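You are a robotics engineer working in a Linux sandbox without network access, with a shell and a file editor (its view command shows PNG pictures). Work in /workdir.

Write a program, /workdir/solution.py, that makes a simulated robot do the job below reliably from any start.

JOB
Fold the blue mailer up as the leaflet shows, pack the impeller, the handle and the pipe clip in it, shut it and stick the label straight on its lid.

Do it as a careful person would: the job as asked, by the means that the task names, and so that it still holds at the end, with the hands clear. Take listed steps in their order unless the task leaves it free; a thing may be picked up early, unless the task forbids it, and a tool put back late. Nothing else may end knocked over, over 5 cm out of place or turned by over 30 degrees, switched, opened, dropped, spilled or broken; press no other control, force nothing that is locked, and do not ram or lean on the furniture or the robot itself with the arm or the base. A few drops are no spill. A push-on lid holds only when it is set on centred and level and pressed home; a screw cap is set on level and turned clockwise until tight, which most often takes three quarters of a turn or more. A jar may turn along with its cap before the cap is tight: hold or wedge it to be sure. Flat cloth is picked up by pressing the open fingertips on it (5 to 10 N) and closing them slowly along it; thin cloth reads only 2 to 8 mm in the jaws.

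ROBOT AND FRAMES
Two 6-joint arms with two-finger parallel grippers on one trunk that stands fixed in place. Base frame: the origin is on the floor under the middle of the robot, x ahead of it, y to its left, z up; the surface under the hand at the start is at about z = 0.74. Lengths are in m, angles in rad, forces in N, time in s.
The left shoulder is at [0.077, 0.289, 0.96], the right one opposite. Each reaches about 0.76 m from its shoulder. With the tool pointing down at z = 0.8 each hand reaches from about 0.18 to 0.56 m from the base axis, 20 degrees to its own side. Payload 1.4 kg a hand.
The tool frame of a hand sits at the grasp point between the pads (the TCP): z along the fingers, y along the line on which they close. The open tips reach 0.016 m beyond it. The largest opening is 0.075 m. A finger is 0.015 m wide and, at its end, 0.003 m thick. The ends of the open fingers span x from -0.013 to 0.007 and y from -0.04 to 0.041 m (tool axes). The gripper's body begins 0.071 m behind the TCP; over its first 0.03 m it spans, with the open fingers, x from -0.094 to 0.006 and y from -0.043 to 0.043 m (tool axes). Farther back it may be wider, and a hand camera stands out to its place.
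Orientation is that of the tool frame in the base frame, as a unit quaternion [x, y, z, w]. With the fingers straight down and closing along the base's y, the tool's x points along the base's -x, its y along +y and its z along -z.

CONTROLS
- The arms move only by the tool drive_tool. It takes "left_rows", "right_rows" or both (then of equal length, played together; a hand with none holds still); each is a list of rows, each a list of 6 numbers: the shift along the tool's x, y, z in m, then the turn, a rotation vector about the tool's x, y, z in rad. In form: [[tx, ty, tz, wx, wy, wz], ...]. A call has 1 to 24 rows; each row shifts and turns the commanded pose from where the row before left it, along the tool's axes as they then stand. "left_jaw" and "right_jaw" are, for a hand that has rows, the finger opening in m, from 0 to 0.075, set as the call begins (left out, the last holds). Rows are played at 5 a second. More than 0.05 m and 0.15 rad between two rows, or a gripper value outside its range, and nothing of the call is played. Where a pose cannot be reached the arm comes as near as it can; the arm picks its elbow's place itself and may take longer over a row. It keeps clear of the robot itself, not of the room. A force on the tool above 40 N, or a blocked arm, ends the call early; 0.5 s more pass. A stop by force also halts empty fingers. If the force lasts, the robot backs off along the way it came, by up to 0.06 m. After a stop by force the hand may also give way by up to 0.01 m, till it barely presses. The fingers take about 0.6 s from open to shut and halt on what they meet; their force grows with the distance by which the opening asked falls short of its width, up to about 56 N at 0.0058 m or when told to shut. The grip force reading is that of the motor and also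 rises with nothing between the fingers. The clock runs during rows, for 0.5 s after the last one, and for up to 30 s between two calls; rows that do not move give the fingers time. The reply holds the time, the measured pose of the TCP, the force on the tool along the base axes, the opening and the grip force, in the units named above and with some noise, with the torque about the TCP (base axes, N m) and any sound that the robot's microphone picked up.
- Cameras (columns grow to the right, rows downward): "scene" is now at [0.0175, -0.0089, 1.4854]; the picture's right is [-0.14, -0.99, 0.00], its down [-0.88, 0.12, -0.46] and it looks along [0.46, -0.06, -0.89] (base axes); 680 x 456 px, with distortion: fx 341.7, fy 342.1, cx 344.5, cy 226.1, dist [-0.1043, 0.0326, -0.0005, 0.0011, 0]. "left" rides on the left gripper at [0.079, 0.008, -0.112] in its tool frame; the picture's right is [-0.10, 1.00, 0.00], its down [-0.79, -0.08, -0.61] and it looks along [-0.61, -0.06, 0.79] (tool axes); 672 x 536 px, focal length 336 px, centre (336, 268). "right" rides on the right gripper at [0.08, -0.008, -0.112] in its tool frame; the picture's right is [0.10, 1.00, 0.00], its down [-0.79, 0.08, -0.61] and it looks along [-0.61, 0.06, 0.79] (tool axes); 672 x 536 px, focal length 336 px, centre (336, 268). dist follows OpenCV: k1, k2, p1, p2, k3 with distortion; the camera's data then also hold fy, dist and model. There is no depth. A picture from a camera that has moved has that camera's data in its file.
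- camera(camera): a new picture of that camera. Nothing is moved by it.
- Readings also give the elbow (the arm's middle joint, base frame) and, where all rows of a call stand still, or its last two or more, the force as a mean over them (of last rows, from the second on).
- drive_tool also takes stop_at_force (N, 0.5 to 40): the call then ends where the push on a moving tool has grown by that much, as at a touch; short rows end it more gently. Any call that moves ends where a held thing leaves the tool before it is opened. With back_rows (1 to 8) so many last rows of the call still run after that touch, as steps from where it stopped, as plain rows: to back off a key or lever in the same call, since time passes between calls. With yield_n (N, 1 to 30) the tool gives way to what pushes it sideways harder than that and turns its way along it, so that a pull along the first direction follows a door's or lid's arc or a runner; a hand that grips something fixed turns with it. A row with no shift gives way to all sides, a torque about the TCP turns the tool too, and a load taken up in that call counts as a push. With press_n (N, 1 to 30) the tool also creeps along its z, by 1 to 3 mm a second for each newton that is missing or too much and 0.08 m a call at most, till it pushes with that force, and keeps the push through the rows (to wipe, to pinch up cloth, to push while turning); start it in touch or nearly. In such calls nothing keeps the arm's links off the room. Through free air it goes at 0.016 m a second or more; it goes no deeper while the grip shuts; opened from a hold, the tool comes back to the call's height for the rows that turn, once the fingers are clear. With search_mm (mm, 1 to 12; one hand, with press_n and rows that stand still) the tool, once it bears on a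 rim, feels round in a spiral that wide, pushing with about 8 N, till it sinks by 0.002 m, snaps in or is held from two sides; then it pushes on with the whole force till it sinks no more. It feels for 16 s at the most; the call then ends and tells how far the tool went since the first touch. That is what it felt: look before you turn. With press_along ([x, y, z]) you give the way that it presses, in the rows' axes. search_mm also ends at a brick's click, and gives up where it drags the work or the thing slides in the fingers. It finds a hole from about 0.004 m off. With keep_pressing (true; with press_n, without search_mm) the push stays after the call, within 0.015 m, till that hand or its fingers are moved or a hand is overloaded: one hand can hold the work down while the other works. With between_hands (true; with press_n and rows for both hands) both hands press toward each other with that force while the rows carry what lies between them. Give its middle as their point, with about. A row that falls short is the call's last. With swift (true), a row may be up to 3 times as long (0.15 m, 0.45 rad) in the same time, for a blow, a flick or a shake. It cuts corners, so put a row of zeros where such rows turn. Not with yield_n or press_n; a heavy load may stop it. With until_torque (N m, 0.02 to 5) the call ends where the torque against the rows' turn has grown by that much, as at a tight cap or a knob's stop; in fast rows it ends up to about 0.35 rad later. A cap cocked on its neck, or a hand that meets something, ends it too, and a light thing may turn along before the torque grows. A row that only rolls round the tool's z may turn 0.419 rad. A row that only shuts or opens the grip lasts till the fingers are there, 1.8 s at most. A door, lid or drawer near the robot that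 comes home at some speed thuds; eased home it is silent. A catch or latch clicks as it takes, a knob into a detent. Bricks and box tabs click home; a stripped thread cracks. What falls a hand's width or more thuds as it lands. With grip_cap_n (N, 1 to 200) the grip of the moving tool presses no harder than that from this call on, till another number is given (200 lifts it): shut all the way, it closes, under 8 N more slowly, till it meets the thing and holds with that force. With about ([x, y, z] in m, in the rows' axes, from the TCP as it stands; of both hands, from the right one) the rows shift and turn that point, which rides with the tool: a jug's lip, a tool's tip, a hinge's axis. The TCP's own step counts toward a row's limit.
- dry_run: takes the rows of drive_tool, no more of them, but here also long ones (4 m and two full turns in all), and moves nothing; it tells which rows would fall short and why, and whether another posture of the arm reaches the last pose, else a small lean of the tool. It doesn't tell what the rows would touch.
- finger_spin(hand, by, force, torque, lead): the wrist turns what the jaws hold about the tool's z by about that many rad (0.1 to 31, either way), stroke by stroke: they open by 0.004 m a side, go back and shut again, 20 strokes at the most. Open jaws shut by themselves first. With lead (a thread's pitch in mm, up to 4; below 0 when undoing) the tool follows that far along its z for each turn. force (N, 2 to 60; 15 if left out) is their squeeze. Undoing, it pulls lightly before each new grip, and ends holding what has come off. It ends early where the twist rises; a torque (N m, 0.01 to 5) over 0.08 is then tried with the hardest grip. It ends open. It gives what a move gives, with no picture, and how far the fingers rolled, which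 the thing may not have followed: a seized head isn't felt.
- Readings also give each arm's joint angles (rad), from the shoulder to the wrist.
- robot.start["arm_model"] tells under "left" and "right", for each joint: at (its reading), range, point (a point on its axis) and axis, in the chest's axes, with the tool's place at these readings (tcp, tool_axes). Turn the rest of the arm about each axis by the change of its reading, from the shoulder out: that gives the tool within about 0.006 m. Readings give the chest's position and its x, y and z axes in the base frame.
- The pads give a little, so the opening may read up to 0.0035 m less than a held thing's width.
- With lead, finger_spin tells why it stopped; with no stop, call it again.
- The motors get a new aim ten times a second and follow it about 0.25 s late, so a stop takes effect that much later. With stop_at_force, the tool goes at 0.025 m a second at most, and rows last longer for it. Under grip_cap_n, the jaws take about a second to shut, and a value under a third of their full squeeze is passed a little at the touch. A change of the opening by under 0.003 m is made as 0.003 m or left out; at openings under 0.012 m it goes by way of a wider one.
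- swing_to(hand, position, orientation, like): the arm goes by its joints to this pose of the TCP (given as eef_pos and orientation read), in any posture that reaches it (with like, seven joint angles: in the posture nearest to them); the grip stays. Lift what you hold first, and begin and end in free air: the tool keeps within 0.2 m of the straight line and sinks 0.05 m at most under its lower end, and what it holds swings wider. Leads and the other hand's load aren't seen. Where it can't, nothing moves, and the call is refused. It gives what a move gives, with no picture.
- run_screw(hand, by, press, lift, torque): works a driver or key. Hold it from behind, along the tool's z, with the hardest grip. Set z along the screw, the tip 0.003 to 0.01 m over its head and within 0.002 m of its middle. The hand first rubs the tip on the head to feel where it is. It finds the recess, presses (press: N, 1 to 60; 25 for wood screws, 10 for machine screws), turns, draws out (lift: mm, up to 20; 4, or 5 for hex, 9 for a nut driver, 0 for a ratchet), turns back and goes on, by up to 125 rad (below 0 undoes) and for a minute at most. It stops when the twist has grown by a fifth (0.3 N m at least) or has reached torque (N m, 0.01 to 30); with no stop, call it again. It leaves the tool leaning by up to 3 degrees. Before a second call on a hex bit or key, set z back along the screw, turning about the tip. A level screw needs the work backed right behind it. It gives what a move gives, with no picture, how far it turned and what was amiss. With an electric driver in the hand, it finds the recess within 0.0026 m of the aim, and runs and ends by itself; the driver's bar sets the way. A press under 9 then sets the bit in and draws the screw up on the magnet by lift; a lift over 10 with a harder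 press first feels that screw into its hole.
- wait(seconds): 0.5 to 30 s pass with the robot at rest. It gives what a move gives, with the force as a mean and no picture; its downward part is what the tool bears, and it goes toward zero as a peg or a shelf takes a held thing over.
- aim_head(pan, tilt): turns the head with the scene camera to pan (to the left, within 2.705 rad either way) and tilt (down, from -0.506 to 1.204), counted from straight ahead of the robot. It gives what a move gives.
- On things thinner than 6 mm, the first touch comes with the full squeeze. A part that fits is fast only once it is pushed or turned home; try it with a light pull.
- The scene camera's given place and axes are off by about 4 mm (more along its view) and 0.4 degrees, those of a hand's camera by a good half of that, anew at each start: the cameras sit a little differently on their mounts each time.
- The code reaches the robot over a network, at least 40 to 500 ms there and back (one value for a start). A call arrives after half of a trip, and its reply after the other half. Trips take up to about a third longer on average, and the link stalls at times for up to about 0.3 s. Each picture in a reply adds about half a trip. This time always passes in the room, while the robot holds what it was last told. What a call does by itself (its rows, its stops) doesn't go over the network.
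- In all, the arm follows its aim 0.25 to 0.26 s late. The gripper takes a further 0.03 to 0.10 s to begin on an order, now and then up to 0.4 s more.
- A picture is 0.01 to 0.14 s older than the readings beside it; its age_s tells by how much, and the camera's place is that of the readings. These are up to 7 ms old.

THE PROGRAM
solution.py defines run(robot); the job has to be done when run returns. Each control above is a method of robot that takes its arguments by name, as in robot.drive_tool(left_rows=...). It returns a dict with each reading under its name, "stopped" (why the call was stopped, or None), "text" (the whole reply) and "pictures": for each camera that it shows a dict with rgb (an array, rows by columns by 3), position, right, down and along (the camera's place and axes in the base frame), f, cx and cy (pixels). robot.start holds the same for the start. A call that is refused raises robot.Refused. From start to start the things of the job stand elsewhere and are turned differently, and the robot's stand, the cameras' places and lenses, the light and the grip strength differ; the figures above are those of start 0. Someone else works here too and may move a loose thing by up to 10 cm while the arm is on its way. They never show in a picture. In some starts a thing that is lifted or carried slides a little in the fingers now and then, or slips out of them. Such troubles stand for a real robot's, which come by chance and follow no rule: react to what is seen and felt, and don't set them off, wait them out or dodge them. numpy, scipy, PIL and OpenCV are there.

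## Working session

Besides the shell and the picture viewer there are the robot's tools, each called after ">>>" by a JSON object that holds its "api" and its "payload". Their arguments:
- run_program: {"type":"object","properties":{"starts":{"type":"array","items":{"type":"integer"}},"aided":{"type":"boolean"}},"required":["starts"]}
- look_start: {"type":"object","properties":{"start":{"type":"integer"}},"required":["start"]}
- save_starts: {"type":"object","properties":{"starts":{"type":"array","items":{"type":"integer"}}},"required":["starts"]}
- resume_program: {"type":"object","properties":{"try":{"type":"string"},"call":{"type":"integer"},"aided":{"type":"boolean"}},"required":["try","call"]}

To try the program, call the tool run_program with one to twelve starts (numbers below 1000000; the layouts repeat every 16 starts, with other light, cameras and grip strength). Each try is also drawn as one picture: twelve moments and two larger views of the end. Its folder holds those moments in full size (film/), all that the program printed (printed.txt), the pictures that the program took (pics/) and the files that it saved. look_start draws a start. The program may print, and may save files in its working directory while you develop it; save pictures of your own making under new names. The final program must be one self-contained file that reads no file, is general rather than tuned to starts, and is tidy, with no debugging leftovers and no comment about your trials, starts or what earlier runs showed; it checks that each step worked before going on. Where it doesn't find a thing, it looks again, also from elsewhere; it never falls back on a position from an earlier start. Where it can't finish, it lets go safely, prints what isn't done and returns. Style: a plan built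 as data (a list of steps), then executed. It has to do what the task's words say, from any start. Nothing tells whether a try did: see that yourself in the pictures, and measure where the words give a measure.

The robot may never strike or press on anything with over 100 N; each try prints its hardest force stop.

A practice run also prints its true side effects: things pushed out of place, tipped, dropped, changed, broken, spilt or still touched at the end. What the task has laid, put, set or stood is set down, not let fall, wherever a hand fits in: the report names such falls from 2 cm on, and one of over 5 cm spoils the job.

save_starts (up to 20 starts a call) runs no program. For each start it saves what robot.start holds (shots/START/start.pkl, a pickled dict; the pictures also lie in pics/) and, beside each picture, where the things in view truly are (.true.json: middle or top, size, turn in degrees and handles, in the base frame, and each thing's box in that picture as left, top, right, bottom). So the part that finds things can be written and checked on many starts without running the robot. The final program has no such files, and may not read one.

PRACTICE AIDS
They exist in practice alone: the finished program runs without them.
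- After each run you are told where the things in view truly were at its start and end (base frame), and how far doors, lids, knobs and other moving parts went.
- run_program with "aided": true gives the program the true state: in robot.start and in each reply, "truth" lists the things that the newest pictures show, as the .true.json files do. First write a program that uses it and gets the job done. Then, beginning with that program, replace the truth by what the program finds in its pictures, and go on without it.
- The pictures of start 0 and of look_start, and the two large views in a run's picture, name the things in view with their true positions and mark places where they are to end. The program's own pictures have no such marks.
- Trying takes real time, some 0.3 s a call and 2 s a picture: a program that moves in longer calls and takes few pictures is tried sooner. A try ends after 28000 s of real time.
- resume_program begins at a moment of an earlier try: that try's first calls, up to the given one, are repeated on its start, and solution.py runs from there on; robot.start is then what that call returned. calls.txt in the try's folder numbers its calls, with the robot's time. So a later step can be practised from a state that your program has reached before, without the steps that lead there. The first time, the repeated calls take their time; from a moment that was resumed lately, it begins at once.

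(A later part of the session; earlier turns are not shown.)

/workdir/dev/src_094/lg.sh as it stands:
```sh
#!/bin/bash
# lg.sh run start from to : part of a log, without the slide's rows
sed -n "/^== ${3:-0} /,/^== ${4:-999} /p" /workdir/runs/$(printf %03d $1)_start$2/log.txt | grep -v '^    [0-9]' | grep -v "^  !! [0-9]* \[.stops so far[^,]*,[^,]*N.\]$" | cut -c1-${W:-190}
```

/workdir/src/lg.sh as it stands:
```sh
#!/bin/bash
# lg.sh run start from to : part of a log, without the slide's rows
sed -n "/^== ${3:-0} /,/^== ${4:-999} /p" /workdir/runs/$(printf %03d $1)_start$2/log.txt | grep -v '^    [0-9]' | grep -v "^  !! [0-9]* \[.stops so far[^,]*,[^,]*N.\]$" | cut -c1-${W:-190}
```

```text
truly, at the start (base frame, m): blue mailer middle [0.298, -0.04, 0.741], turned -103.0 degrees; impeller middle [0.482, 0.077, 0.748], turned -128.0 degrees; blue mailer inside top [0.302, -0.041, 0.743], turned -103.0 degrees; handle middle [0.444, 0.295, 0.748], turned 140.0 degrees; pipe clip middle [0.552, 0.167, 0.748], turned 65.0 degrees; label middle [0.382, -0.415, 0.815], turned -125.0 degrees; blue mailer right outer wall middle [0.27, -0.16, 0.741], turned to -0.0 degrees (shut 90.0, open 0.0); blue mailer right back ear middle [0.36, -0.167, 0.741], turned to 0.0 degrees (shut 90.0, open 0.0); blue mailer right wall top middle [0.262, -0.196, 0.741], turned to 0.0 degrees (shut 90.0, open 0.0); blue mailer back wall middle [0.386, -0.061, 0.741], turned to -0.0 degrees (shut 90.0, open 0.0); blue mailer right front ear middle [0.186, -0.128, 0.741], turned to -0.0 degrees (shut 90.0, open 0.0); blue mailer right inner wall middle [0.254, -0.232, 0.741], turned to 0.0 degrees (shut 90.0, open 0.0); blue mailer front wall middle [0.21, -0.02, 0.741], turned to 0.0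 degrees (shut 90.0, open 0.0); blue mailer right lid wing middle [0.45, -0.18, 0.741], turned to 0.0 degrees (shut 90.0, open 0.0); blue mailer lid middle [0.473, -0.08, 0.741], turned to -0.0 degrees (shut 90.0, open 0.0); blue mailer left back ear middle [0.409, 0.047, 0.741], turned to 0.0 degrees (shut 90.0, open 0.0)
truly, at the end (base frame, m): blue mailer middle [0.452, 0.046, 0.741], turned -64.0 degrees; impeller middle [0.455, 0.011, 0.751], turned -126.0 degrees; pipe clip middle [0.424, 0.083, 0.751], turned 112.0 degrees; label middle [0.382, -0.415, 0.815], turned -125.0 degrees; label feeder middle [0.413, -0.437, 0.777], turned -125.0 degrees; blue mailer left wall top middle [0.414, 0.122, 0.81], turned to 89.8 degrees (shut 90.0, open 0.0); blue mailer left lid wing middle [0.413, 0.114, 0.819], turned to 88.5 degrees (shut 90.0, open 0.0); blue mailer left outer wall middle [0.412, 0.125, 0.776], turned to 89.6 degrees (shut 90.0, open 0.0)
truly, parts that move: blue mailer right outer wall turns from 90 (shut) to 0 (open) degrees: -0 at the start, -0 to 90.4 on the way, 89.6 at the end; blue mailer right back ear turns from 90 (shut) to 0 (open) degrees: 0 at the start, -16.6 to 152.2 on the way, 89.5 at the end; blue mailer right wall top turns from 90 (shut) to 0 (open) degrees: 0 at the start, -0.1 to 99.7 on the way, 92.2 at the end; blue mailer back wall turns from 90 (shut) to 0 (open) degrees: -0 at the start, -0 to 143.7 on the way, 91.1 at the end; blue mailer right front ear turns from 90 (shut) to 0 (open) degrees: -0 at the start, -0 to 150.7 on the way, 89.5 at the end; blue mailer right inner wall turns from 90 (shut) to 0 (open) degrees: 0 at the start, 0 to 104.9 on the way, 87.2 at the end; blue mailer front wall turns from 90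 (shut) to 0 (open) degrees: 0 at the start, 0 to 98.7 on the way, 91 at the end; blue mailer right lid wing turns from 90 (shut) to 0 (open) degrees: 0 at the start, 0 to 160.3 on the way, 95.2 at the end
EXC 49 @729 the lid doesn't stay shut ['shut_lid']
EXC 49 @780 the lid doesn't stay shut ['shut_lid']
END 49 804

start 106: the program ran to its end; ended at 2117 s after 909 calls; force stops 2, the hardest at 40 N; side effects: none; picture: runs/097_start106/film.png
truly, at the start (base frame, m): blue mailer middle [0.331, -0.155, 0.741], turned -114.0 degrees; impeller middle [0.284, 0.184, 0.748], turned 34.0 degrees; blue mailer inside top [0.335, -0.157, 0.743], turned -114.0 degrees; handle middle [0.396, 0.206, 0.748], turned 20.0 degrees; pipe clip middle [0.441, 0.113, 0.748], turned -170.0 degrees; label middle [0.483, -0.459, 0.815], turned -53.0 degrees; blue mailer back wall middle [0.414, -0.192, 0.741], turned to -0.0 degrees (shut 90.0, open 0.0); blue mailer right outer wall middle [0.282, -0.267, 0.741], turned to -0.0 degrees (shut 90.0, open 0.0); blue mailer right back ear middle [0.368, -0.292, 0.741], turned to 0.0 degrees (shut 90.0, open 0.0); blue mailer right wall top middle [0.266, -0.301, 0.741], turned to 0.0 degrees (shut 90.0, open 0.0); blue mailer front wall middle [0.248, -0.119, 0.741], turned to 0.0 degrees (shut 90.0, open 0.0); blue mailer right front ear middle [0.205, -0.22, 0.741], turned to -0.0 degrees (shut 90.0, open 0.0); blue mailer right inner wall middle [0.252, -0.335, 0.741], turned to 0.0 degrees (shut 90.0, open 0.0); blue mailer lid middle [0.495, -0.228, 0.741], turned to -0.0 degrees (shut 90.0, open 0.0); blue mailer right lid wing middle [0.454, -0.321, 0.741], turned to 0.0 degrees (shut 90.0,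 open 0.0); blue mailer left back ear middle [0.457, -0.091, 0.741], turned to 0.0 degrees (shut 90.0, open 0.0)
truly, at the end (base frame, m): blue mailer middle [0.384, 0.097, 0.741], turned -84.0 degrees; impeller middle [0.381, 0.063, 0.751], turned -97.0 degrees; blue mailer inside top [0.388, 0.098, 0.743], turned -84.0 degrees; handle middle [0.421, 0.109, 0.751], turned -84.0 degrees; pipe clip middle [0.381, 0.135, 0.751], turned 103.0 degrees; label middle [0.483, -0.459, 0.815], turned -53.0 degrees; blue mailer left lid wing middle [0.388, 0.174, 0.85], turned to 92.1 degrees (shut 90.0, open 0.0); blue mailer left wall top middle [0.375, 0.182, 0.81], turned to 76.3 degrees (shut 90.0, open 0.0); blue mailer tuck flap middle [0.367, 0.096, 0.901], turned to 82.1 degrees (shut 90.0, open 0.0); blue mailer left outer wall middle [0.375, 0.185, 0.776], turned to 89.7 degrees (shut 90.0, open 0.0); blue mailer left inner wall middle [0.375, 0.178, 0.778], turned to 102.9 degrees (shut 90.0, open 0.0); label feeder middle [0.513, -0.436, 0.777], turned -53.0 degrees; blue mailer lid middle [0.418, 0.101, 0.86], turned to 24.0 degrees (shut 90.0, open 0.0); blue mailer front wall middle [0.328, 0.091, 0.775], turned to 89.5 degrees (shut 90.0, open 0.0); blue mailer back wall middle [0.44, 0.103, 0.776], turned to 89.8 degrees (shut 90.0, open 0.0); blue mailer right lid wing middle [0.404, 0.022, 0.85], turned to 88.9 degrees (shut 90.0, open 0.0)
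truly, parts that move: blue mailer back wall turns from 90 (shut) to 0 (open) degrees: -0 at the start, -0 to 143.6 on the way, 89.8 at the end; blue mailer right outer wall turns from 90 (shut) to 0 (open) degrees: -0 at the start, -0 to 90.4 on the way, 89.6 at the end; blue mailer right back ear turns from 90 (shut) to 0 (open) degrees: 0 at the start, -16.4 to 153.6 on the way, 89.5 at the end; blue mailer right wall top turns from 90 (shut) to 0 (open) degrees: 0 at the start, -0.1 to 99.7 on the way, 89.6 at the end; blue mailer front wall turns from 90 (shut) to 0 (open) degrees: 0 at the start, 0 to 96.7 on the way, 89.5 at the end; blue mailer right front ear turns from 90 (shut) to 0 (open) degrees: -0 at the start, -0 to 143.9 on the way, 89.5 at the end; blue mailer right inner wall turns from 90 (shut) to 0 (open) degrees: 0 at the start, 0 to 106.9 on the way, 89.8 at the end; blue mailer lid turns from 90 (shut) to 0 (open) degrees: -0 at the start, -4.6 to 45.6 on the way, 24 at the end
EXC 15 @353 the left back ear springs back to 30 degrees ['fold_ear']
EXC 49 @846 the lid doesn't stay shut ['shut_lid']
END 49 909

start 108: the program ran to its end; ended at 1876 s after 870 calls; force stops 0; side effects: none; picture: runs/097_start108/film.png
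truly, at the start (base frame, m): blue mailer middle [0.272, 0.047, 0.741], turned -117.0 degrees; impeller middle [0.475, 0.272, 0.748], turned 91.0 degrees; blue mailer inside top [0.276, 0.045, 0.743], turned -117.0 degrees; handle middle [0.223, 0.278, 0.748], turned -165.0 degrees; pipe clip middle [0.334, 0.328, 0.748], turned -176.0 degrees; label middle [0.42, -0.373, 0.815], turned -98.0 degrees; blue mailer right outer wall middle [0.217, -0.062, 0.741], turned to -0.0 degrees (shut 90.0, open 0.0); blue mailer back wall middle [0.353, 0.006, 0.741], turned to -0.0 degrees (shut 90.0, open 0.0); blue mailer right back ear middle [0.302, -0.091, 0.741], turned to 0.0 degrees (shut 90.0, open 0.0); blue mailer left inner wall middle [0.361, 0.223, 0.741], turned to 0.0 degrees (shut 90.0, open 0.0); blue mailer front wall middle [0.192, 0.088, 0.741], turned to 0.0 degrees (shut 90.0, open 0.0); blue mailer right wall top middle [0.2, -0.096, 0.741], turned to 0.0 degrees (shut 90.0, open 0.0); blue mailer left wall top middle [0.344, 0.19, 0.741], turned to 0.0 degrees (shut 90.0, open 0.0); blue mailer left front ear middle [0.242, 0.186, 0.741], turned to -0.0 degrees (shut 90.0, open 0.0); blue mailer right inner wall middle [0.184, -0.128, 0.741], turned to 0.0 degrees (shut 90.0, open 0.0); blue mailer left outer wall middle [0.328, 0.157, 0.741], turned to -0.0 degrees (shut 90.0, open 0.0)
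truly, at the end (base frame, m): blue mailer middle [0.443, 0.027, 0.741], turned -65.0 degrees; impeller middle [0.447, -0.003, 0.751], turned 26.0 degrees; pipe clip middle [0.419, 0.076, 0.751], turned 109.0 degrees; label middle [0.42, -0.373, 0.815], turned -98.0 degrees; label feeder middle [0.457, -0.379, 0.777], turned -98.0 degrees; blue mailer left wall top middle [0.408, 0.105, 0.81], turned to 89.7 degrees (shut 90.0, open 0.0); blue mailer left lid wing middle [0.407, 0.096, 0.82], turned to 90.0 degrees (shut 90.0, open 0.0); blue mailer left outer wall middle [0.406, 0.108, 0.776], turned to 89.6 degrees (shut 90.0, open 0.0)
truly, parts that move: blue mailer right outer wall turns from 90 (shut) to 0 (open) degrees: -0 at the start, -0.1 to 90.4 on the way, 89.6 at the end; blue mailer back wall turns from 90 (shut) to 0 (open) degrees: -0 at the start, -0 to 148.2 on the way, 91.1 at the end; blue mailer right back ear turns from 90 (shut) to 0 (open) degrees: 0 at the start, -27.8 to 156.3 on the way, 90 at the end; blue mailer left inner wall turns from 90 (shut) to 0 (open) degrees: 0 at the start, 0 to 110.2 on the way, 89.7 at the end; blue mailer front wall turns from 90 (shut) to 0 (open) degrees: 0 at the start, 0 to 95.6 on the way, 90.9 at the end; blue mailer right wall top turns from 90 (shut) to 0 (open) degrees: 0 at the start, -0.1 to 99.7 on the way, 90.8 at the end; blue mailer left wall top turns from 90 (shut) to 0 (open) degrees: 0 at the start, -0.1 to 95.7 on the way, 89.7 at the end; blue mailer left front ear turns from 90 (shut) to 0 (open) degrees: -0 at the start, -0 to 147.9 on the way, 89.5 at the end
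EXC 49 @756 the lid doesn't stay shut ['shut_lid']
EXC 49 @806 the lid doesn't stay shut ['shut_lid']
EXC 49 @857 the lid doesn't stay shut ['shut_lid']
END 49 870

start 110: the program ran to its end; ended at 1703 s after 864 calls; force stops 0; side effects: none; picture: runs/097_start110/film.png
truly, at the start (base frame, m): blue mailer middle [0.254, -0.045, 0.741], turned -88.0 degrees; impeller middle [0.457, 0.253, 0.748], turned 74.0 degrees; blue mailer inside top [0.258, -0.045, 0.743], turned -88.0 degrees; handle middle [0.56, 0.296, 0.748], turned -159.0 degrees; pipe clip middle [0.363, 0.233, 0.748], turned -2.0 degrees; label middle [0.432, -0.377, 0.815], turned -82.0 degrees; blue mailer back wall middle [0.345, -0.042, 0.741], turned to -0.0 degrees (shut 90.0, open 0.0); blue mailer front wall middle [0.164, -0.048, 0.741], turned to -0.0 degrees (shut 90.0, open 0.0); blue mailer right outer wall middle [0.258, -0.168, 0.741], turned to -0.0 degrees (shut 90.0, open 0.0); blue mailer right back ear middle [0.346, -0.153, 0.741], turned to 0.0 degrees (shut 90.0, open 0.0); blue mailer left outer wall middle [0.25, 0.077, 0.741], turned to -0.0 degrees (shut 90.0, open 0.0); blue mailer right front ear middle [0.168, -0.158, 0.741], turned to -0.0 degrees (shut 90.0, open 0.0); blue mailer left inner wall middle [0.248, 0.151, 0.741], turned to 0.0 degrees (shut 90.0, open 0.0); blue mailer right wall top middle [0.259, -0.205, 0.741], turned to 0.0 degrees (shut 90.0, open 0.0); blue mailer left back ear middle [0.34, 0.068, 0.741], turned to 0.0 degrees (shut 90.0, open 0.0); blue mailer left front ear middle [0.162, 0.062, 0.741], turned to -0.0 degrees (shut 90.0, open 0.0)
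truly, at the end (base frame, m): blue mailer middle [0.361, 0.17, 0.741], turned -76.0 degrees; impeller middle [0.361, 0.131, 0.751], turned 2.0 degrees; blue mailer inside top [0.365, 0.171, 0.743], turned -76.0 degrees; handle middle [0.395, 0.185, 0.751], turned -76.0 degrees; pipe clip middle [0.376, 0.187, 0.751], turned 104.0 degrees; label middle [0.432, -0.377, 0.815], turned -82.0 degrees; blue mailer left lid wing middle [0.354, 0.247, 0.85], turned to 90.7 degrees (shut 90.0, open 0.0); blue mailer tuck flap middle [0.346, 0.166, 0.903], turned to 81.0 degrees (shut 90.0, open 0.0); blue mailer left wall top middle [0.34, 0.252, 0.81], turned to 87.3 degrees (shut 90.0, open 0.0); label feeder middle [0.469, -0.371, 0.777], turned -82.0 degrees; blue mailer lid middle [0.395, 0.179, 0.86], turned to 23.0 degrees (shut 90.0, open 0.0); blue mailer left outer wall middle [0.339, 0.256, 0.776], turned to 89.6 degrees (shut 90.0, open 0.0); blue mailer left inner wall middle [0.341, 0.249, 0.776], turned to 92.0 degrees (shut 90.0, open 0.0); blue mailer front wall middle [0.306, 0.156, 0.775], turned to 89.5 degrees (shut 90.0, open 0.0); blue mailer back wall middle [0.416, 0.184, 0.776], turned to 89.7 degrees (shut 90.0, open 0.0); blue mailer right lid wing middle [0.392, 0.097, 0.85], turned to 88.2 degrees (shut 90.0, open 0.0)
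truly, parts that move: blue mailer back wall turns from 90 (shut) to 0 (open) degrees: -0 at the start, -0 to 143.9 on the way, 89.7 at the end; blue mailer front wall turns from 90 (shut) to 0 (open) degrees: -0 at the start, -0 to 98.8 on the way, 89.5 at the end; blue mailer right outer wall turns from 90 (shut) to 0 (open) degrees: -0 at the start, -0 to 90.4 on the way, 89.6 at the end; blue mailer right back ear turns from 90 (shut) to 0 (open) degrees: 0 at the start, -17.1 to 145.7 on the way, 89.5 at the end; blue mailer left outer wall turns from 90 (shut) to 0 (open) degrees: -0 at the start, -2.4 to 90.7 on the way, 89.6 at the end; blue mailer right front ear turns from 90 (shut) to 0 (open) degrees: -0 at the start, -0 to 149.2 on the way, 89.5 at the end; blue mailer left inner wall turns from 90 (shut) to 0 (open) degrees: 0 at the start, 0 to 111.1 on the way, 92 at the end; blue mailer right wall top turns from 90 (shut) to 0 (open) degrees: 0 at the start, -0.1 to 99.6 on the way, 89.7 at the end
EXC 15 @355 the left back ear springs back to 39 degrees ['fold_ear']
EXC 49 @796 the lid doesn't stay shut ['shut_lid']
END 49 864

start 109: the program ran to its end; ended at 1664 s after 816 calls; force stops 0; side effects: none; picture: runs/097_start109/film.png
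truly, at the start (base frame, m): blue mailer middle [0.436, -0.102, 0.741], turned -61.0 degrees; impeller middle [0.325, 0.299, 0.748], turned 6.0 degrees; blue mailer inside top [0.44, -0.1, 0.743], turned -61.0 degrees; handle middle [0.377, 0.19, 0.748], turned 14.0 degrees; pipe clip middle [0.589, 0.167, 0.748], turned -139.0 degrees; label middle [0.536, -0.405, 0.815], turned -83.0 degrees; blue mailer left inner wall middle [0.341, 0.07, 0.741], turned to 0.0 degrees (shut 90.0, open 0.0); blue mailer left wall top middle [0.358, 0.038, 0.741], turned to 0.0 degrees (shut 90.0, open 0.0); blue mailer left outer wall middle [0.377, 0.005, 0.741], turned to -0.0 degrees (shut 90.0, open 0.0); blue mailer left back ear middle [0.461, 0.038, 0.741], turned to 0.0 degrees (shut 90.0, open 0.0); blue mailer left lid wing middle [0.543, 0.075, 0.741], turned to 0.0 degrees (shut 90.0, open 0.0); blue mailer left front ear middle [0.305, -0.049, 0.741], turned to -0.0 degrees (shut 90.0, open 0.0); label feeder middle [0.573, -0.4, 0.777], turned -83.0 degrees; blue mailer back wall middle [0.515, -0.058, 0.741], turned to -0.0 degrees (shut 90.0, open 0.0); blue mailer right front ear middle [0.412, -0.241, 0.741], turned to -0.0 degrees (shut 90.0, open 0.0); blue mailer lid middle [0.593, -0.014, 0.741], turned to -0.0 degrees (shut 90.0, open 0.0)
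truly, at the end (base frame, m): label middle [0.426, -0.01, 0.809], turned -63.0 degrees; label feeder middle [0.573, -0.4, 0.777], turned -83.0 degrees; blue mailer left wall top middle [0.38, 0.084, 0.81], turned to 88.2 degrees (shut 90.0, open 0.0); blue mailer left outer wall middle [0.378, 0.087, 0.776], turned to 89.6 degrees (shut 90.0, open 0.0); blue mailer left lid wing middle [0.385, 0.077, 0.782], turned to 91.8 degrees (shut 90.0, open 0.0)
truly, parts that move: blue mailer left inner wall turns from 90 (shut) to 0 (open) degrees: 0 at the start, 0 to 109.9 on the way, 91.2 at the end; blue mailer left wall top turns from 90 (shut) to 0 (open) degrees: 0 at the start, -0.1 to 96.2 on the way, 88.2 at the end; blue mailer left outer wall turns from 90 (shut) to 0 (open) degrees: -0 at the start, -0 to 90.4 on the way, 89.6 at the end; blue mailer left back ear turns from 90 (shut) to 0 (open) degrees: 0 at the start, -28.1 to 139.7 on the way, 90 at the end; blue mailer left lid wing turns from 90 (shut) to 0 (open) degrees: 0 at the start, 0 to 154.9 on the way, 91.8 at the end; blue mailer left front ear turns from 90 (shut) to 0 (open) degrees: -0 at the start, -0 to 145.3 on the way, 89.5 at the end; blue mailer back wall turns from 90 (shut) to 0 (open) degrees: -0 at the start, -0 to 148.3 on the way, 91 at the end; blue mailer right front ear turns from 90 (shut) to 0 (open) degrees: -0 at the start, -0 to 149.8 on the way, 89.5 at the end
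EXC 3 @59 the fingers have missed the pipe clip ['clear_away', 'shelve', 'pick_up']
END 52 816
```

```bash
cd /workdir/src; W=230 ./lg.sh 097 96 49 53; for s in 97 104; do echo; echo START $s; W=200 ./lg.sh 097 $s 46 50 | head -80; done
```

```text
START 97

START 104./lg.sh: line 3: printf: 097: invalid octal number
sed: can't read /workdir/runs/000_start96/log.txt: No such file or directory
./lg.sh: line 3: printf: 097: invalid octal number
sed: can't read /workdir/runs/000_start97/log.txt: No such file or directory
./lg.sh: line 3: printf: 097: invalid octal number
sed: can't read /workdir/runs/000_start104/log.txt: No such file or directory
```

View /workdir/runs/097_start96/film.png

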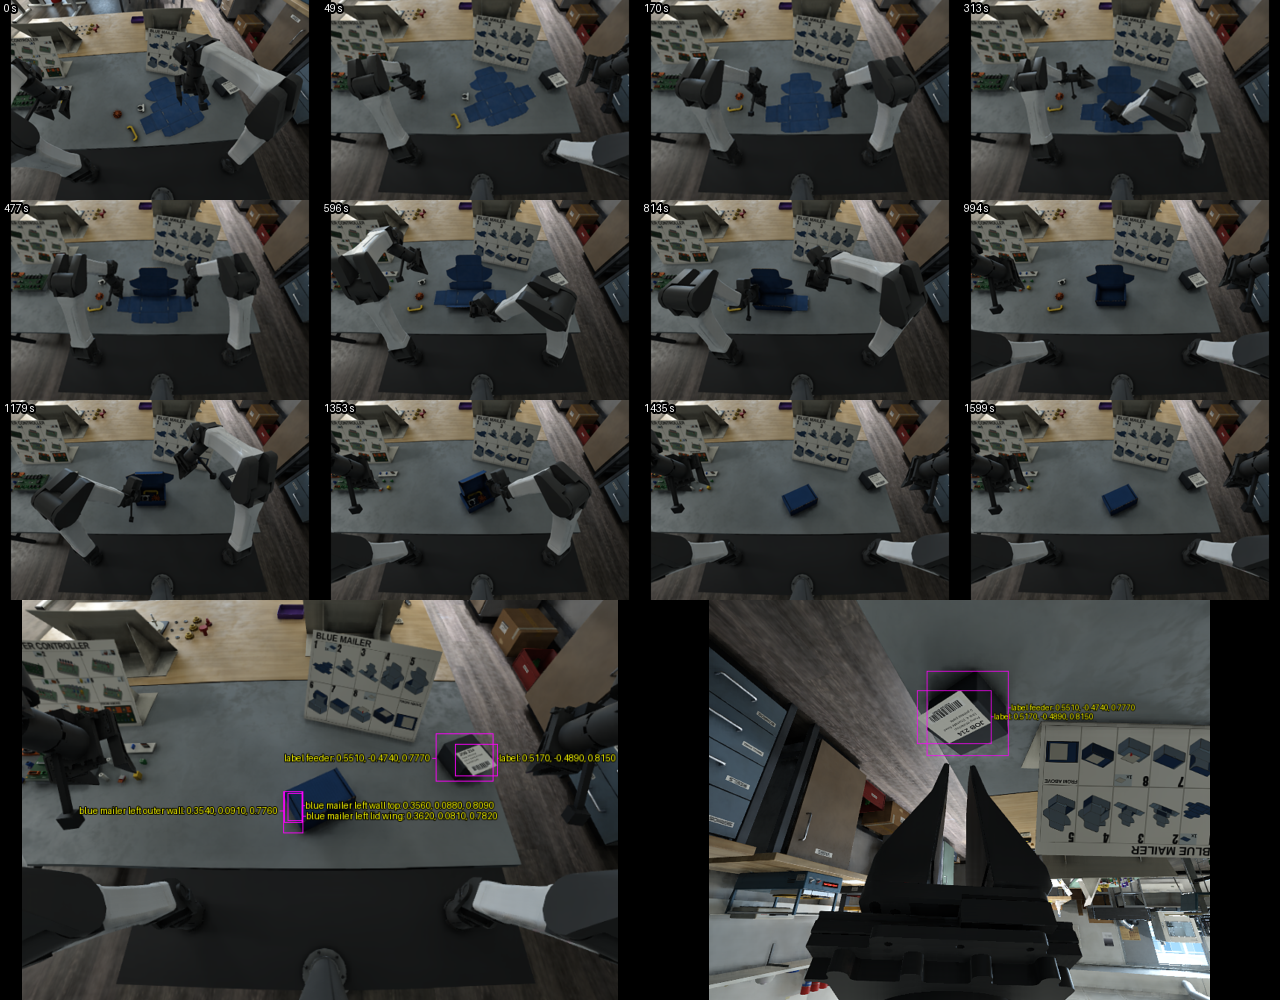

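```bash
cd /workdir/src; W=230 ./lg.sh 97 96 49 53; for s in 97 104; do echo; echo START $s; W=200 ./lg.sh 97 $s 46 50 | head -70; done
```

```text
== 49 shut_lid left @669 t=1364
lead 3 64 [ 2.2 -0.2  1.5] #677 l:[ 41.    2.3 179.8] F[ 1 -1  0] j72.2/0 box(407,21,27) e(-0,1,-0) lid=5 tuck=68
lead 8 76 [ 3.7 -0.7  2.4] #679 l:[ 29.5   2.3 168.1] F[ 6 -5  3] j72.2/0 back=91 lid=9 tuck=78
lead 13 88 [ 4.9 -1.4  2.2] #681 l:[ 20.9   2.3 155.6] F[ 5 -5  4] j72.2/0 lid=13 tuck=88
lead 18 100 [ 6.4 -1.5  1.4] #683 l:[ 14.8   1.5 142.1] F[ 4 -5  4] j72.2/1 lid=16 tuck=98
close 104 [ 5.8 -2.3  1.1] #685 l:[ 14.4   1.  141.2] F[ 6 -4  3] j59.2/1 box(406,21,27) e(1,1,-0) lid=14 tuck=108
close 114 [ 6.6 -2.1  0.4] #687 l:[ 13.4   0.3 138.8] F[ 4 -4  4] j51.4/1 box(404,19,27) e(3,3,-0) rw=93 tuck=117
close 125 [ 7.5 -1.4 -0.4] #689 l:[ 15.7  -0.4 136.1] F[ 4 -4  3] j43.7/2 box(402,17,27) e(5,5,-0) tuck=129
roof 27 125 seen 19 126+-1.7 [ 5.6 -1.8 -2.1] #691 l:[ 19.7   4.9 132.7] F[ 4 -3  3] j43.7/2 box(402,17,27) e(2,-2,0) tuck=133
roof 36 125 seen 26 125+-7.0 [ 2.3 -3.5 -4.8] #693 l:[ 13.    4.4 124.8] F[ 3 -3  4] j43.7/1 lid=23 tuck=135
roof 44 125 seen 37 125+-7.0 [-0.4 -4.6 -7. ] #695 l:[  4.6   4.5 114.9] F[ 3 -2  4] j44.0/2 lid=33
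down [-3.2 -5.5 -6.3] #700 l:[-13.9   4.   85. ] F[-1  4  5] j45.1/4 lid=69 tuck=131
down [-5.4 -5.2 -5.2] #702 l:[-22.1   2.3  82.9] F[0 4 4] j61.4/3 box(401,15,27) e(3,0,1) lid=73 tuck=104
down [-3.6 -5.3 -2.4] #704 l:[-38.    6.8  73.3] F[2 1 4] j74.7/1 box(393,15,28) e(11,0,-0) lid=86 tuck=94
down [-3.  -6.5 -1.2] #706 l:[-35.8   7.6  69. ] F[-1  0  5] j74.4/0 lid=91 tuck=88
down [-1.7 -6.6 -3.6] #708 l:[-38.3   6.3  68.6] F[1 3 9] j74.4/0 
down [-2.7 -6.1 -5.9] #710 l:[-34.8   3.3  68.6] F[-2  7  8] j74.4/0 box(396,13,28) e(8,2,-0) 
roof 89 90 seen 89 90+-7.0 [-2.7 -6.1 -5.9] #713 l:[-28.8   5.  158.5] F[ 0  0 -2] j74.4/0 box(396,13,28) e(6,1,1) 
shut 89 85 #716 box(396,13,28) e(-1,-3,0) 
== 50 take_label @716 t=1430
back #719 
pinch 9.0 corner 1 rise 30 30 z [10.  0.  0.] x [ 0. 10. -0.] #720 
  label 1.00 [-5.3 -3.5  0.1] [-1.1  0.2  0.3] #722 
  label 0.73 [-16.1   9.   10.3] [-1.3  2.7 -2.6] #725 
peel [ 3.9 -0.1 17.3] L[-129. -500.   75.] yaw-5 t0 z[0.814, 0.816] f[0.551, -0.474, 0.777] #732 r:[-171.3 -451.7  114.7] F[0 4 1] j0.0/41 
peel [ 4.   1.3 14.1] L[-129. -500.   75.] yaw-5 t0 z[0.814, 0.816] f[0.551, -0.474, 0.777] #734 r:[-170.4 -455.7  129.7] F[ 1  1 -3] j0.0/40 
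peel [ 3.2 -0.9  3.6] L[-129. -500.   75.] yaw-5 t0 z[0.814, 0.816] f[0.551, -0.474, 0.777] #736 r:[-171.8 -463.4  142.8] F[ 0 -5 -1] j0.0/40 
peel [ 2.1 -1.4 -0.8] L[-129. -500.   75.] yaw-5 t0 z[0.814, 0.816] f[0.551, -0.474, 0.777] #738 r:[-171.6 -465.3  171.6] F[ 0 -3 -1] j0.0/41 
== 51 lay_label @738 t=1463
  miss 0.09 [ 5.5 -1.6 -2.9] -1.9 [ 0.9 23.5 -1.7] L[-129. -500.   75.] yaw-5 t0 z[0.814, 0.816] f[0.551, -0.474, 0.777] #744 
  miss 0.26 [ 1.9 -5.5  0.5] -6.9 [-2.8  3.6 -7. ] L[-129. -500.   75.] yaw-5 t0 z[0.814, 0.816] f[0.551, -0.474, 0.777] #747 
hold #753 l:[25.5  7.7 70. ] F[-1  4 17] j0.0/42 
out L[-129. -500.   75.] yaw-5 t0 z[0.814, 0.816] f[0.551, -0.474, 0.777] #756 r:[-63.8  26.3 120.4] F[ 4  0 -3] j11.8/0 l:[25.6  7.7 70.1] F[-2  4 17] j0.0/42 
== 52 press_label @763 t=1515
  miss 0.40 [-4.7 -7.9  1.9] -2.0 [ 0.1  0.2 -2. ] L[-129. -500.   75.] yaw-5 t0 z[0.814, 0.816] f[0.551, -0.474, 0.777] #765 
dab #771 l:[29.5 -2.2 70. ] F[-1  0 12] j37.7/0 
dab #775 l:[ 26.3 -23.3  70.5] F[ 0  1 10] j37.7/0 
dab #779 l:[ 26.6 -44.   70.6] F[ 1 -4 12] j37.7/0 
dab #783 l:[-3.9 -0.7 69.2] F[-1  0 12] j37.7/0 
dab #787 l:[ -1.9 -20.4  69.1] F[ 0 -1 14] j37.7/0 
dab #791 l:[ -4.9 -40.4  69.4] F[-1  4 11] j37.7/0 
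dab #795 l:[-32.2   1.5  68.3] F[-1  0 12] j37.7/0 
dab #799 l:[-34.3 -19.6  68.7] F[-1  3 10] j37.7/0 
dab #803 l:[-33.9 -39.   68.7] F[-1 -1 12] j37.7/0 
  miss 0.41 [ -4.5 -10.5   2.5] -2.5 [ 2.7  0.2 -2.5] L[-129. -500.   75.] yaw-5 t0 z[0.814, 0.816] f[0.551, -0.474, 0.777] #806 box(396,13,28) e(-1,-3,0) 
The mailer is folded, packed, shut and labelled.
END 52 808

START 97
== 46 carry_box right 0.41 0.02 30 @648 t=1285
carried #651 r:[-28.4 -87.5  45.9] F[-2  0 14] j9.2/17 box(389,21,30) e(19,3,0) 
== 47 let_wall_go right @651 t=1289
== 48 park right @654 t=1296
== 49 shut_lid left @655 t=1299
  look658 left 78/81 jump 15 agree 0.98
lead 4 68 [-0.1 -2.4  0. ] #663 l:[ 46.3   4.2 180.2] F[0 0 1] j71.8/1 box(379,14,26) e(25,5,2) back=90 lid=3 tuck=70
lead 9 78 [ 0.7 -4.5  0.1] #665 l:[ 32.8   4.4 167.9] F[ 5 -5  2] j71.8/1 lid=7 tuck=80
lead 13 89 [ 1.8 -6.6 -0.2] #667 l:[ 23.8   4.6 155.5] F[ 5 -3  3] j71.8/0 back=91 lid=11 tuck=89
lead 18 100 [ 2.  -6.2 -1.9] #669 l:[ 18.2  -0.4 144.7] F[ 4 -2  4] j71.8/0 box(379,13,26) e(25,6,2) tuck=99
close 104 [ 0.8 -6.4 -2.8] #671 l:[ 16.6  -0.7 142.9] F[ 5 -4  3] j59.1/1 box(380,13,27) e(24,6,1) tuck=107
close 114 [ 0.3 -5.5 -3.2] #673 l:[ 16.4  -2.1 138.7] F[ 4 -4  3] j53.5/1 box(375,10,27) e(29,9,1) tuck=118
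close 125 [ 1.3 -3.7 -3.8] #675 l:[ 15.9  -2.2 136.1] F[ 3 -3  4] j45.6/1 box(372,8,27) e(32,11,1) lid=9 tuck=128
roof 27 125 seen 14 128+-2.4 [-0.7 -3.3 -5.1] #677 l:[ 16.    0.6 127.5] F[ 3 -4  3] j45.6/1 box(372,8,27) e(29,9,1) lid=11 tuck=132
roof 36 125 seen 13 127+-1.9 [-3.9 -4.3 -6.6] #679 l:[ 20.1   0.2 123.1] F[ 3 -3  1] j45.1/2 box(366,4,27) e(27,10,2) lid=8 tuck=137
roof 44 125 seen 15 126+-1.9 [-5.9 -4.4 -7.7] #681 l:[ 19.7   1.2 115. ] F[ 2 -3  3] j45.1/2 box(358,-2,27) e(29,9,2) lid=10
down [-12.   -4.4 -12. ] #686 l:[ 9.4 -0.1 94.1] F[2 1 4] j45.6/4 box(356,-3,27) e(31,10,2) lid=26
down [-12.   -7.1 -12. ] #688 l:[ 6.9  0.3 95.7] F[-1  6 13] j60.2/3 lid=20 tuck=115
down [-12.   -9.6 -12. ] #690 l:[-0.  -1.3 95.4] F[-1  7 16] j74.5/2 box(356,-3,27,t1) e(31,10,2) tuck=96
down [-12. -12. -12.] #692 l:[ 3.4 -1.6 94.2] F[ 0  9 20] j74.5/2 box(356,-3,27,t4) e(31,10,2) lid=24
down [-12. -12. -12.] #694 l:[11.8 -2.5 89.7] F[ 1  8 20] j74.8/4 box(358,-3,27,t12) e(29,10,2) lid=36 tuck=91
down [-12. -12. -12.] #696 l:[12.6 -2.7 89.4] F[ 1  8 19] j74.8/4 box(358,-3,27,t13) e(29,10,2) 
roof 89 90 seen 14 62+-1.1 [-12. -12. -12.] #699 l:[ 13.4  -1.6 181.3] F[-1  0 -3] j74.2/1 box(360,-4,23,t3) e(32,12,2) lid=14 tuck=62
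shut 22 62 #701 box(350,40,17) e(19,2,0) lid=19 tuck=66
EXC 49 @701 the lid doesn't stay shut ['shut_lid']
Trouble in shutting the lid: the lid doesn't stay shut.
stock front88/? back89/? lid22/19.3 tuck65/65.6 lo90/89.6 lt89/90.3 li89/89.1 lfe89/89.5 lbe89/? lw93/91.4 ro90/? rt89/? ri89/? rfe89/? rbe89/? rw93/? #710 box(350,40,17) e(19,2,0) 
  look715 right 83/152 jump 26 agree 0.95
Trouble in shutting the lid: the mailer has been moved.
stock front88/? back89/? lid21/19.2 tuck69/81.6 lo89/89.6 lt89/90.3 li89/89.1 lfe89/89.5 lbe89/? lw93/91.4 ro89/? rt89/? ri89/? rfe89/? rbe89/? rw92/? #731 box(356,70,13) e(19,2,1) tuck=82
  look736 right 95/165 jump 23 agree 0.95
  look742 right 43/63 jump 32 agree 1.00
Trouble in shutting the lid: the mailer has been moved.
stock front80/? back89/? lid18/16.6 tuck67/65.6 lo89/89.6 lt89/90.2 li89/89.2 lfe89/89.5 lbe89/89.5 lw91/91.0 ro89/? rt89/? ri89/? rfe89/? rbe89/? rw92/? #758 box(344,66,26) e(19,3,1) lid=17 tuck=66
held #771 r:[-56.1 -28.5  34.5] F[-3  1  9] j2.2/53 box(340,69,27,t3) e(20,-3,0) back=89 lid=15
carried #774 r:[-58.4 -32.8  34.1] F[-2  1 10] j2.2/53 box(384,18,29,t2) e(20,1,0) 
  look777 right 58/155 jump 24 agree 0.98
== 48 park right @782 t=1544
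== 49 shut_lid left @783 t=1545
lead 18 75 [ 1.2 -0.1  2.1] #791 l:[ 13.4   1.6 156. ] F[0 0 2] j74.2/0 box(397,2,41) e(19,2,0) lid=18 tuck=80
lead 18 83 [ 1.5 -0.8  3.7] #793 l:[ 15.8   1.6 150.4] F[0 0 2] j74.2/0 tuck=86
lead 18 92 [ 2.2 -1.3  4.4] #795 l:[ 16.1   1.7 145.8] F[-1  0  3] j74.2/0 tuck=91
lead 18 100 [ 3.6 -0.8  5.8] #797 l:[ 16.1   1.1 138.6] F[-1  2  2] j74.2/1 lid=20 tuck=97
close 104 [ 2.9 -1.7  6.4] #799 l:[ 16.4   0.4 140. ] F[ 3 -5  0] j59.4/0 box(401,5,41) e(15,-1,0) tuck=103
close 114 [ 2.9 -1.7  5.6] #801 l:[ 16.2  -0.  139.3] F[ 2 -5  1] j52.4/1 lid=22 tuck=109
close 125 [ 3.9 -0.4  4.1] #803 l:[ 15.9  -0.5 137.8] F[ 2 -4  2] j45.6/1 lid=24 tuck=115
roof 27 125 seen 32 125+-7.0 [4.5 0.7 1.8] #805 l:[  1.8  -3.5 131. ] F[ 0 -5  2] j45.6/0 box(400,5,41) e(17,3,1) lid=31 tuck=114
roof 36 125 seen 39 125+-7.0 [ 4.3  1.7 -0.1] #807 l:[ -4.8  -4.5 122.7] F[ 0 -6  1] j45.6/1 box(403,5,41) e(14,4,1) lid=37 tuck=115
roof 44 125 seen 43 125+-7.0 [ 3.7  2.2 -3. ] #809 l:[ -9.6  -2.8 118.6] F[ 0 -4  2] j45.6/1 box(403,5,41) e(19,4,1) lid=41
down [-3.   3.9 -3.8] #814 l:[-25.   -3.   88.1] F[0 0 0] j45.4/2 back=91 lid=67 tuck=110
down [-6.1  2.7 -4.6] #816 l:[-31.6  -2.3  87.2] F[ 0 -1  2] j60.5/1 box(402,5,41) e(20,4,1) tuck=104
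down [-7.1  0.9 -1.5] #818 l:[-43.4   1.6  73.3] F[3 0 4] j74.5/1 box(399,6,41) e(23,3,1) lid=82 tuck=97
down [-8.5 -1.3 -1.8] #820 l:[-43.1   1.5  72.5] F[ 2 -1  6] j74.5/0 
down [-10.3  -3.4  -5.4] #822 l:[-43.2   1.1  71.7] F[0 1 9] j74.5/1 
down [-12.   -5.4  -8.6] #824 l:[-43.1   0.8  71. ] F[ 1  1 11] j74.5/1 
roof 89 90 seen 89 90+-7.0 [-12.   -5.4  -8.6] #827 l:[-38.1  -3.4 165.6] F[ 0  0 -2] j74.5/0 box(398,5,41) e(22,3,2) lid=76 tuck=101
shut 90 90 #829 box(398,5,41) e(20,1,1) 
== 50 take_label @829 t=1605

START 104
== 46 carry_box right 0.41 0.02 30 @668 t=1416
carried #671 r:[-21.4 -88.5  47.9] F[-1  1 11] j8.9/38 box(406,27,31) e(1,-5,-1) ri=90
== 47 let_wall_go right @671 t=1420
== 48 park right @674 t=1428
== 49 shut_lid left @675 t=1431
lead 4 64 [ 1.9 -1.6  2.1] #683 l:[ 42.2   4.6 178.3] F[ 5 -6  3] j72.0/1 box(403,24,30) e(1,-2,-1) back=90 lid=5 rt=90 tuck=67
lead 9 76 [ 4.1 -2.9  2.9] #685 l:[ 28.9   4.5 168. ] F[ 6 -5  3] j72.0/1 lid=9 tuck=75
lead 13 88 [ 6.3 -4.3  2.8] #687 l:[ 20.1   4.4 155.4] F[ 4 -4  4] j72.0/0 lid=14 tuck=86
lead 18 100 [ 7.6 -4.   1.6] #689 l:[ 14.9   0.9 143.1] F[-1  1  5] j72.0/1 lid=15 tuck=97
close 104 [ 8.4 -3.9  1.7] #691 l:[ 11.6   0.5 140.4] F[ 4 -4  4] j59.3/0 tuck=106
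close 114 [ 9.4 -2.9  1.4] #693 l:[ 12.5  -0.7 138.1] F[ 3 -4  4] j52.8/1 box(400,22,30) e(4,-0,-1) tuck=116
close 125 [ 8.4 -2.4  2. ] #695 l:[ 19.4  -1.8 133.3] F[ 1 -3  1] j45.1/2 box(397,19,30) e(7,3,-1) lid=5 tuck=133
roof 27 125 seen 13 131+-2.8 [ 6.5 -2.4  1.7] #697 l:[ 19.8   2.  126.9] F[ 3 -4  3] j45.1/1 box(397,19,30) e(3,-3,-0) lid=12
roof 36 125 seen 17 128+-2.6 [ 3.5 -3.2  0.3] #699 l:[ 16.9   1.8 122. ] F[ 3 -4  3] j45.1/1 box(393,17,30) e(4,-3,-0) lid=14 tuck=137
roof 44 125 seen 13 126+-1.9 [ 0.8 -3.9 -0. ] #701 l:[ 23.1   2.2 111.8] F[ 3 -5  1] j45.1/1 box(382,10,30) e(4,-2,0) lid=10
down [-4.6 -4.  -9.6] #706 l:[10.4  1.5 96.6] F[-1  3  9] j45.4/4 box(371,3,29) e(15,5,1) lid=18 tuck=135
down [-12.   -6.5 -12. ] #708 l:[ 8.7 -0.7 99.4] F[-3  6 13] j60.7/2 box(371,4,29,t3) e(15,4,1) lid=15 tuck=93
down [-12.   -8.5 -12. ] #710 l:[ 1.6 -2.9 97.9] F[ 1  3 19] j73.9/2 box(371,4,29,t5) e(15,4,1) lid=17
down [-12.  -10.7 -12. ] #712 l:[ 2.8 -3.7 96.7] F[ 1  5 19] j73.9/2 box(371,4,29,t7) e(15,4,1) lid=20
down [-12. -12. -12.] #714 l:[10.5 -5.4 92.7] F[ 2  6 20] j74.2/4 box(373,4,29,t15) e(13,4,1) lid=32
down [-12. -12. -12.] #716 l:[12.2 -8.9 91.8] F[ 2  7 16] j74.2/3 box(374,3,28,t18) e(12,5,2) lid=36 tuck=90
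roof 89 90 seen 10 68+-1.0 [-12. -12. -12.] #719 l:[ 18.6  -5.5 180.5] F[-1  0 -3] j73.7/0 box(375,1,29,t4) e(10,3,1) lid=14 tuck=67
shut 20 68 #721 box(369,10,26) e(2,-6,-0) 
EXC 49 @721 the lid doesn't stay shut ['shut_lid']
Trouble in shutting the lid: the lid doesn't stay shut.
stock front90/? back90/? lid20/? tuck67/66.1 lo89/89.6 lt90/89.5 li89/? lfe89/? lbe89/? lw92/92.3 ro89/? rt90/89.5 ri90/? rfe89/89.5 rbe89/? rw95/93.6 #732 
  look738 right 78/133 jump 33 agree 0.95
Trouble in shutting the lid: the mailer has been moved.
stock front89/? back90/? lid20/18.7 tuck82/81.5 lo89/89.6 lt90/89.5 li89/89.9 lfe89/? lbe89/? lw93/92.2 ro89/? rt90/? ri90/? rfe89/? rbe89/? rw94/? #752 box(364,45,22) e(2,-5,-1) lid=19 tuck=82
  look758 right 91/143 jump 31 agree 0.95
Trouble in shutting the lid: the mailer has been moved.
stock front89/? back90/? lid18/17.2 tuck83/81.5 lo89/89.6 lt90/89.5 li89/89.9 lfe89/89.5 lbe89/? lw92/92.2 ro89/? rt90/? ri90/? rfe89/? rbe89/? rw92/? #774 box(369,82,21) e(3,-6,-1) 
  look779 right 101/156 jump 31 agree 0.95
Trouble in shutting the lid: the mailer has been moved.
Not done: shutting the lid; laying the label on the lid; pressing the label down.
END 49 786
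```

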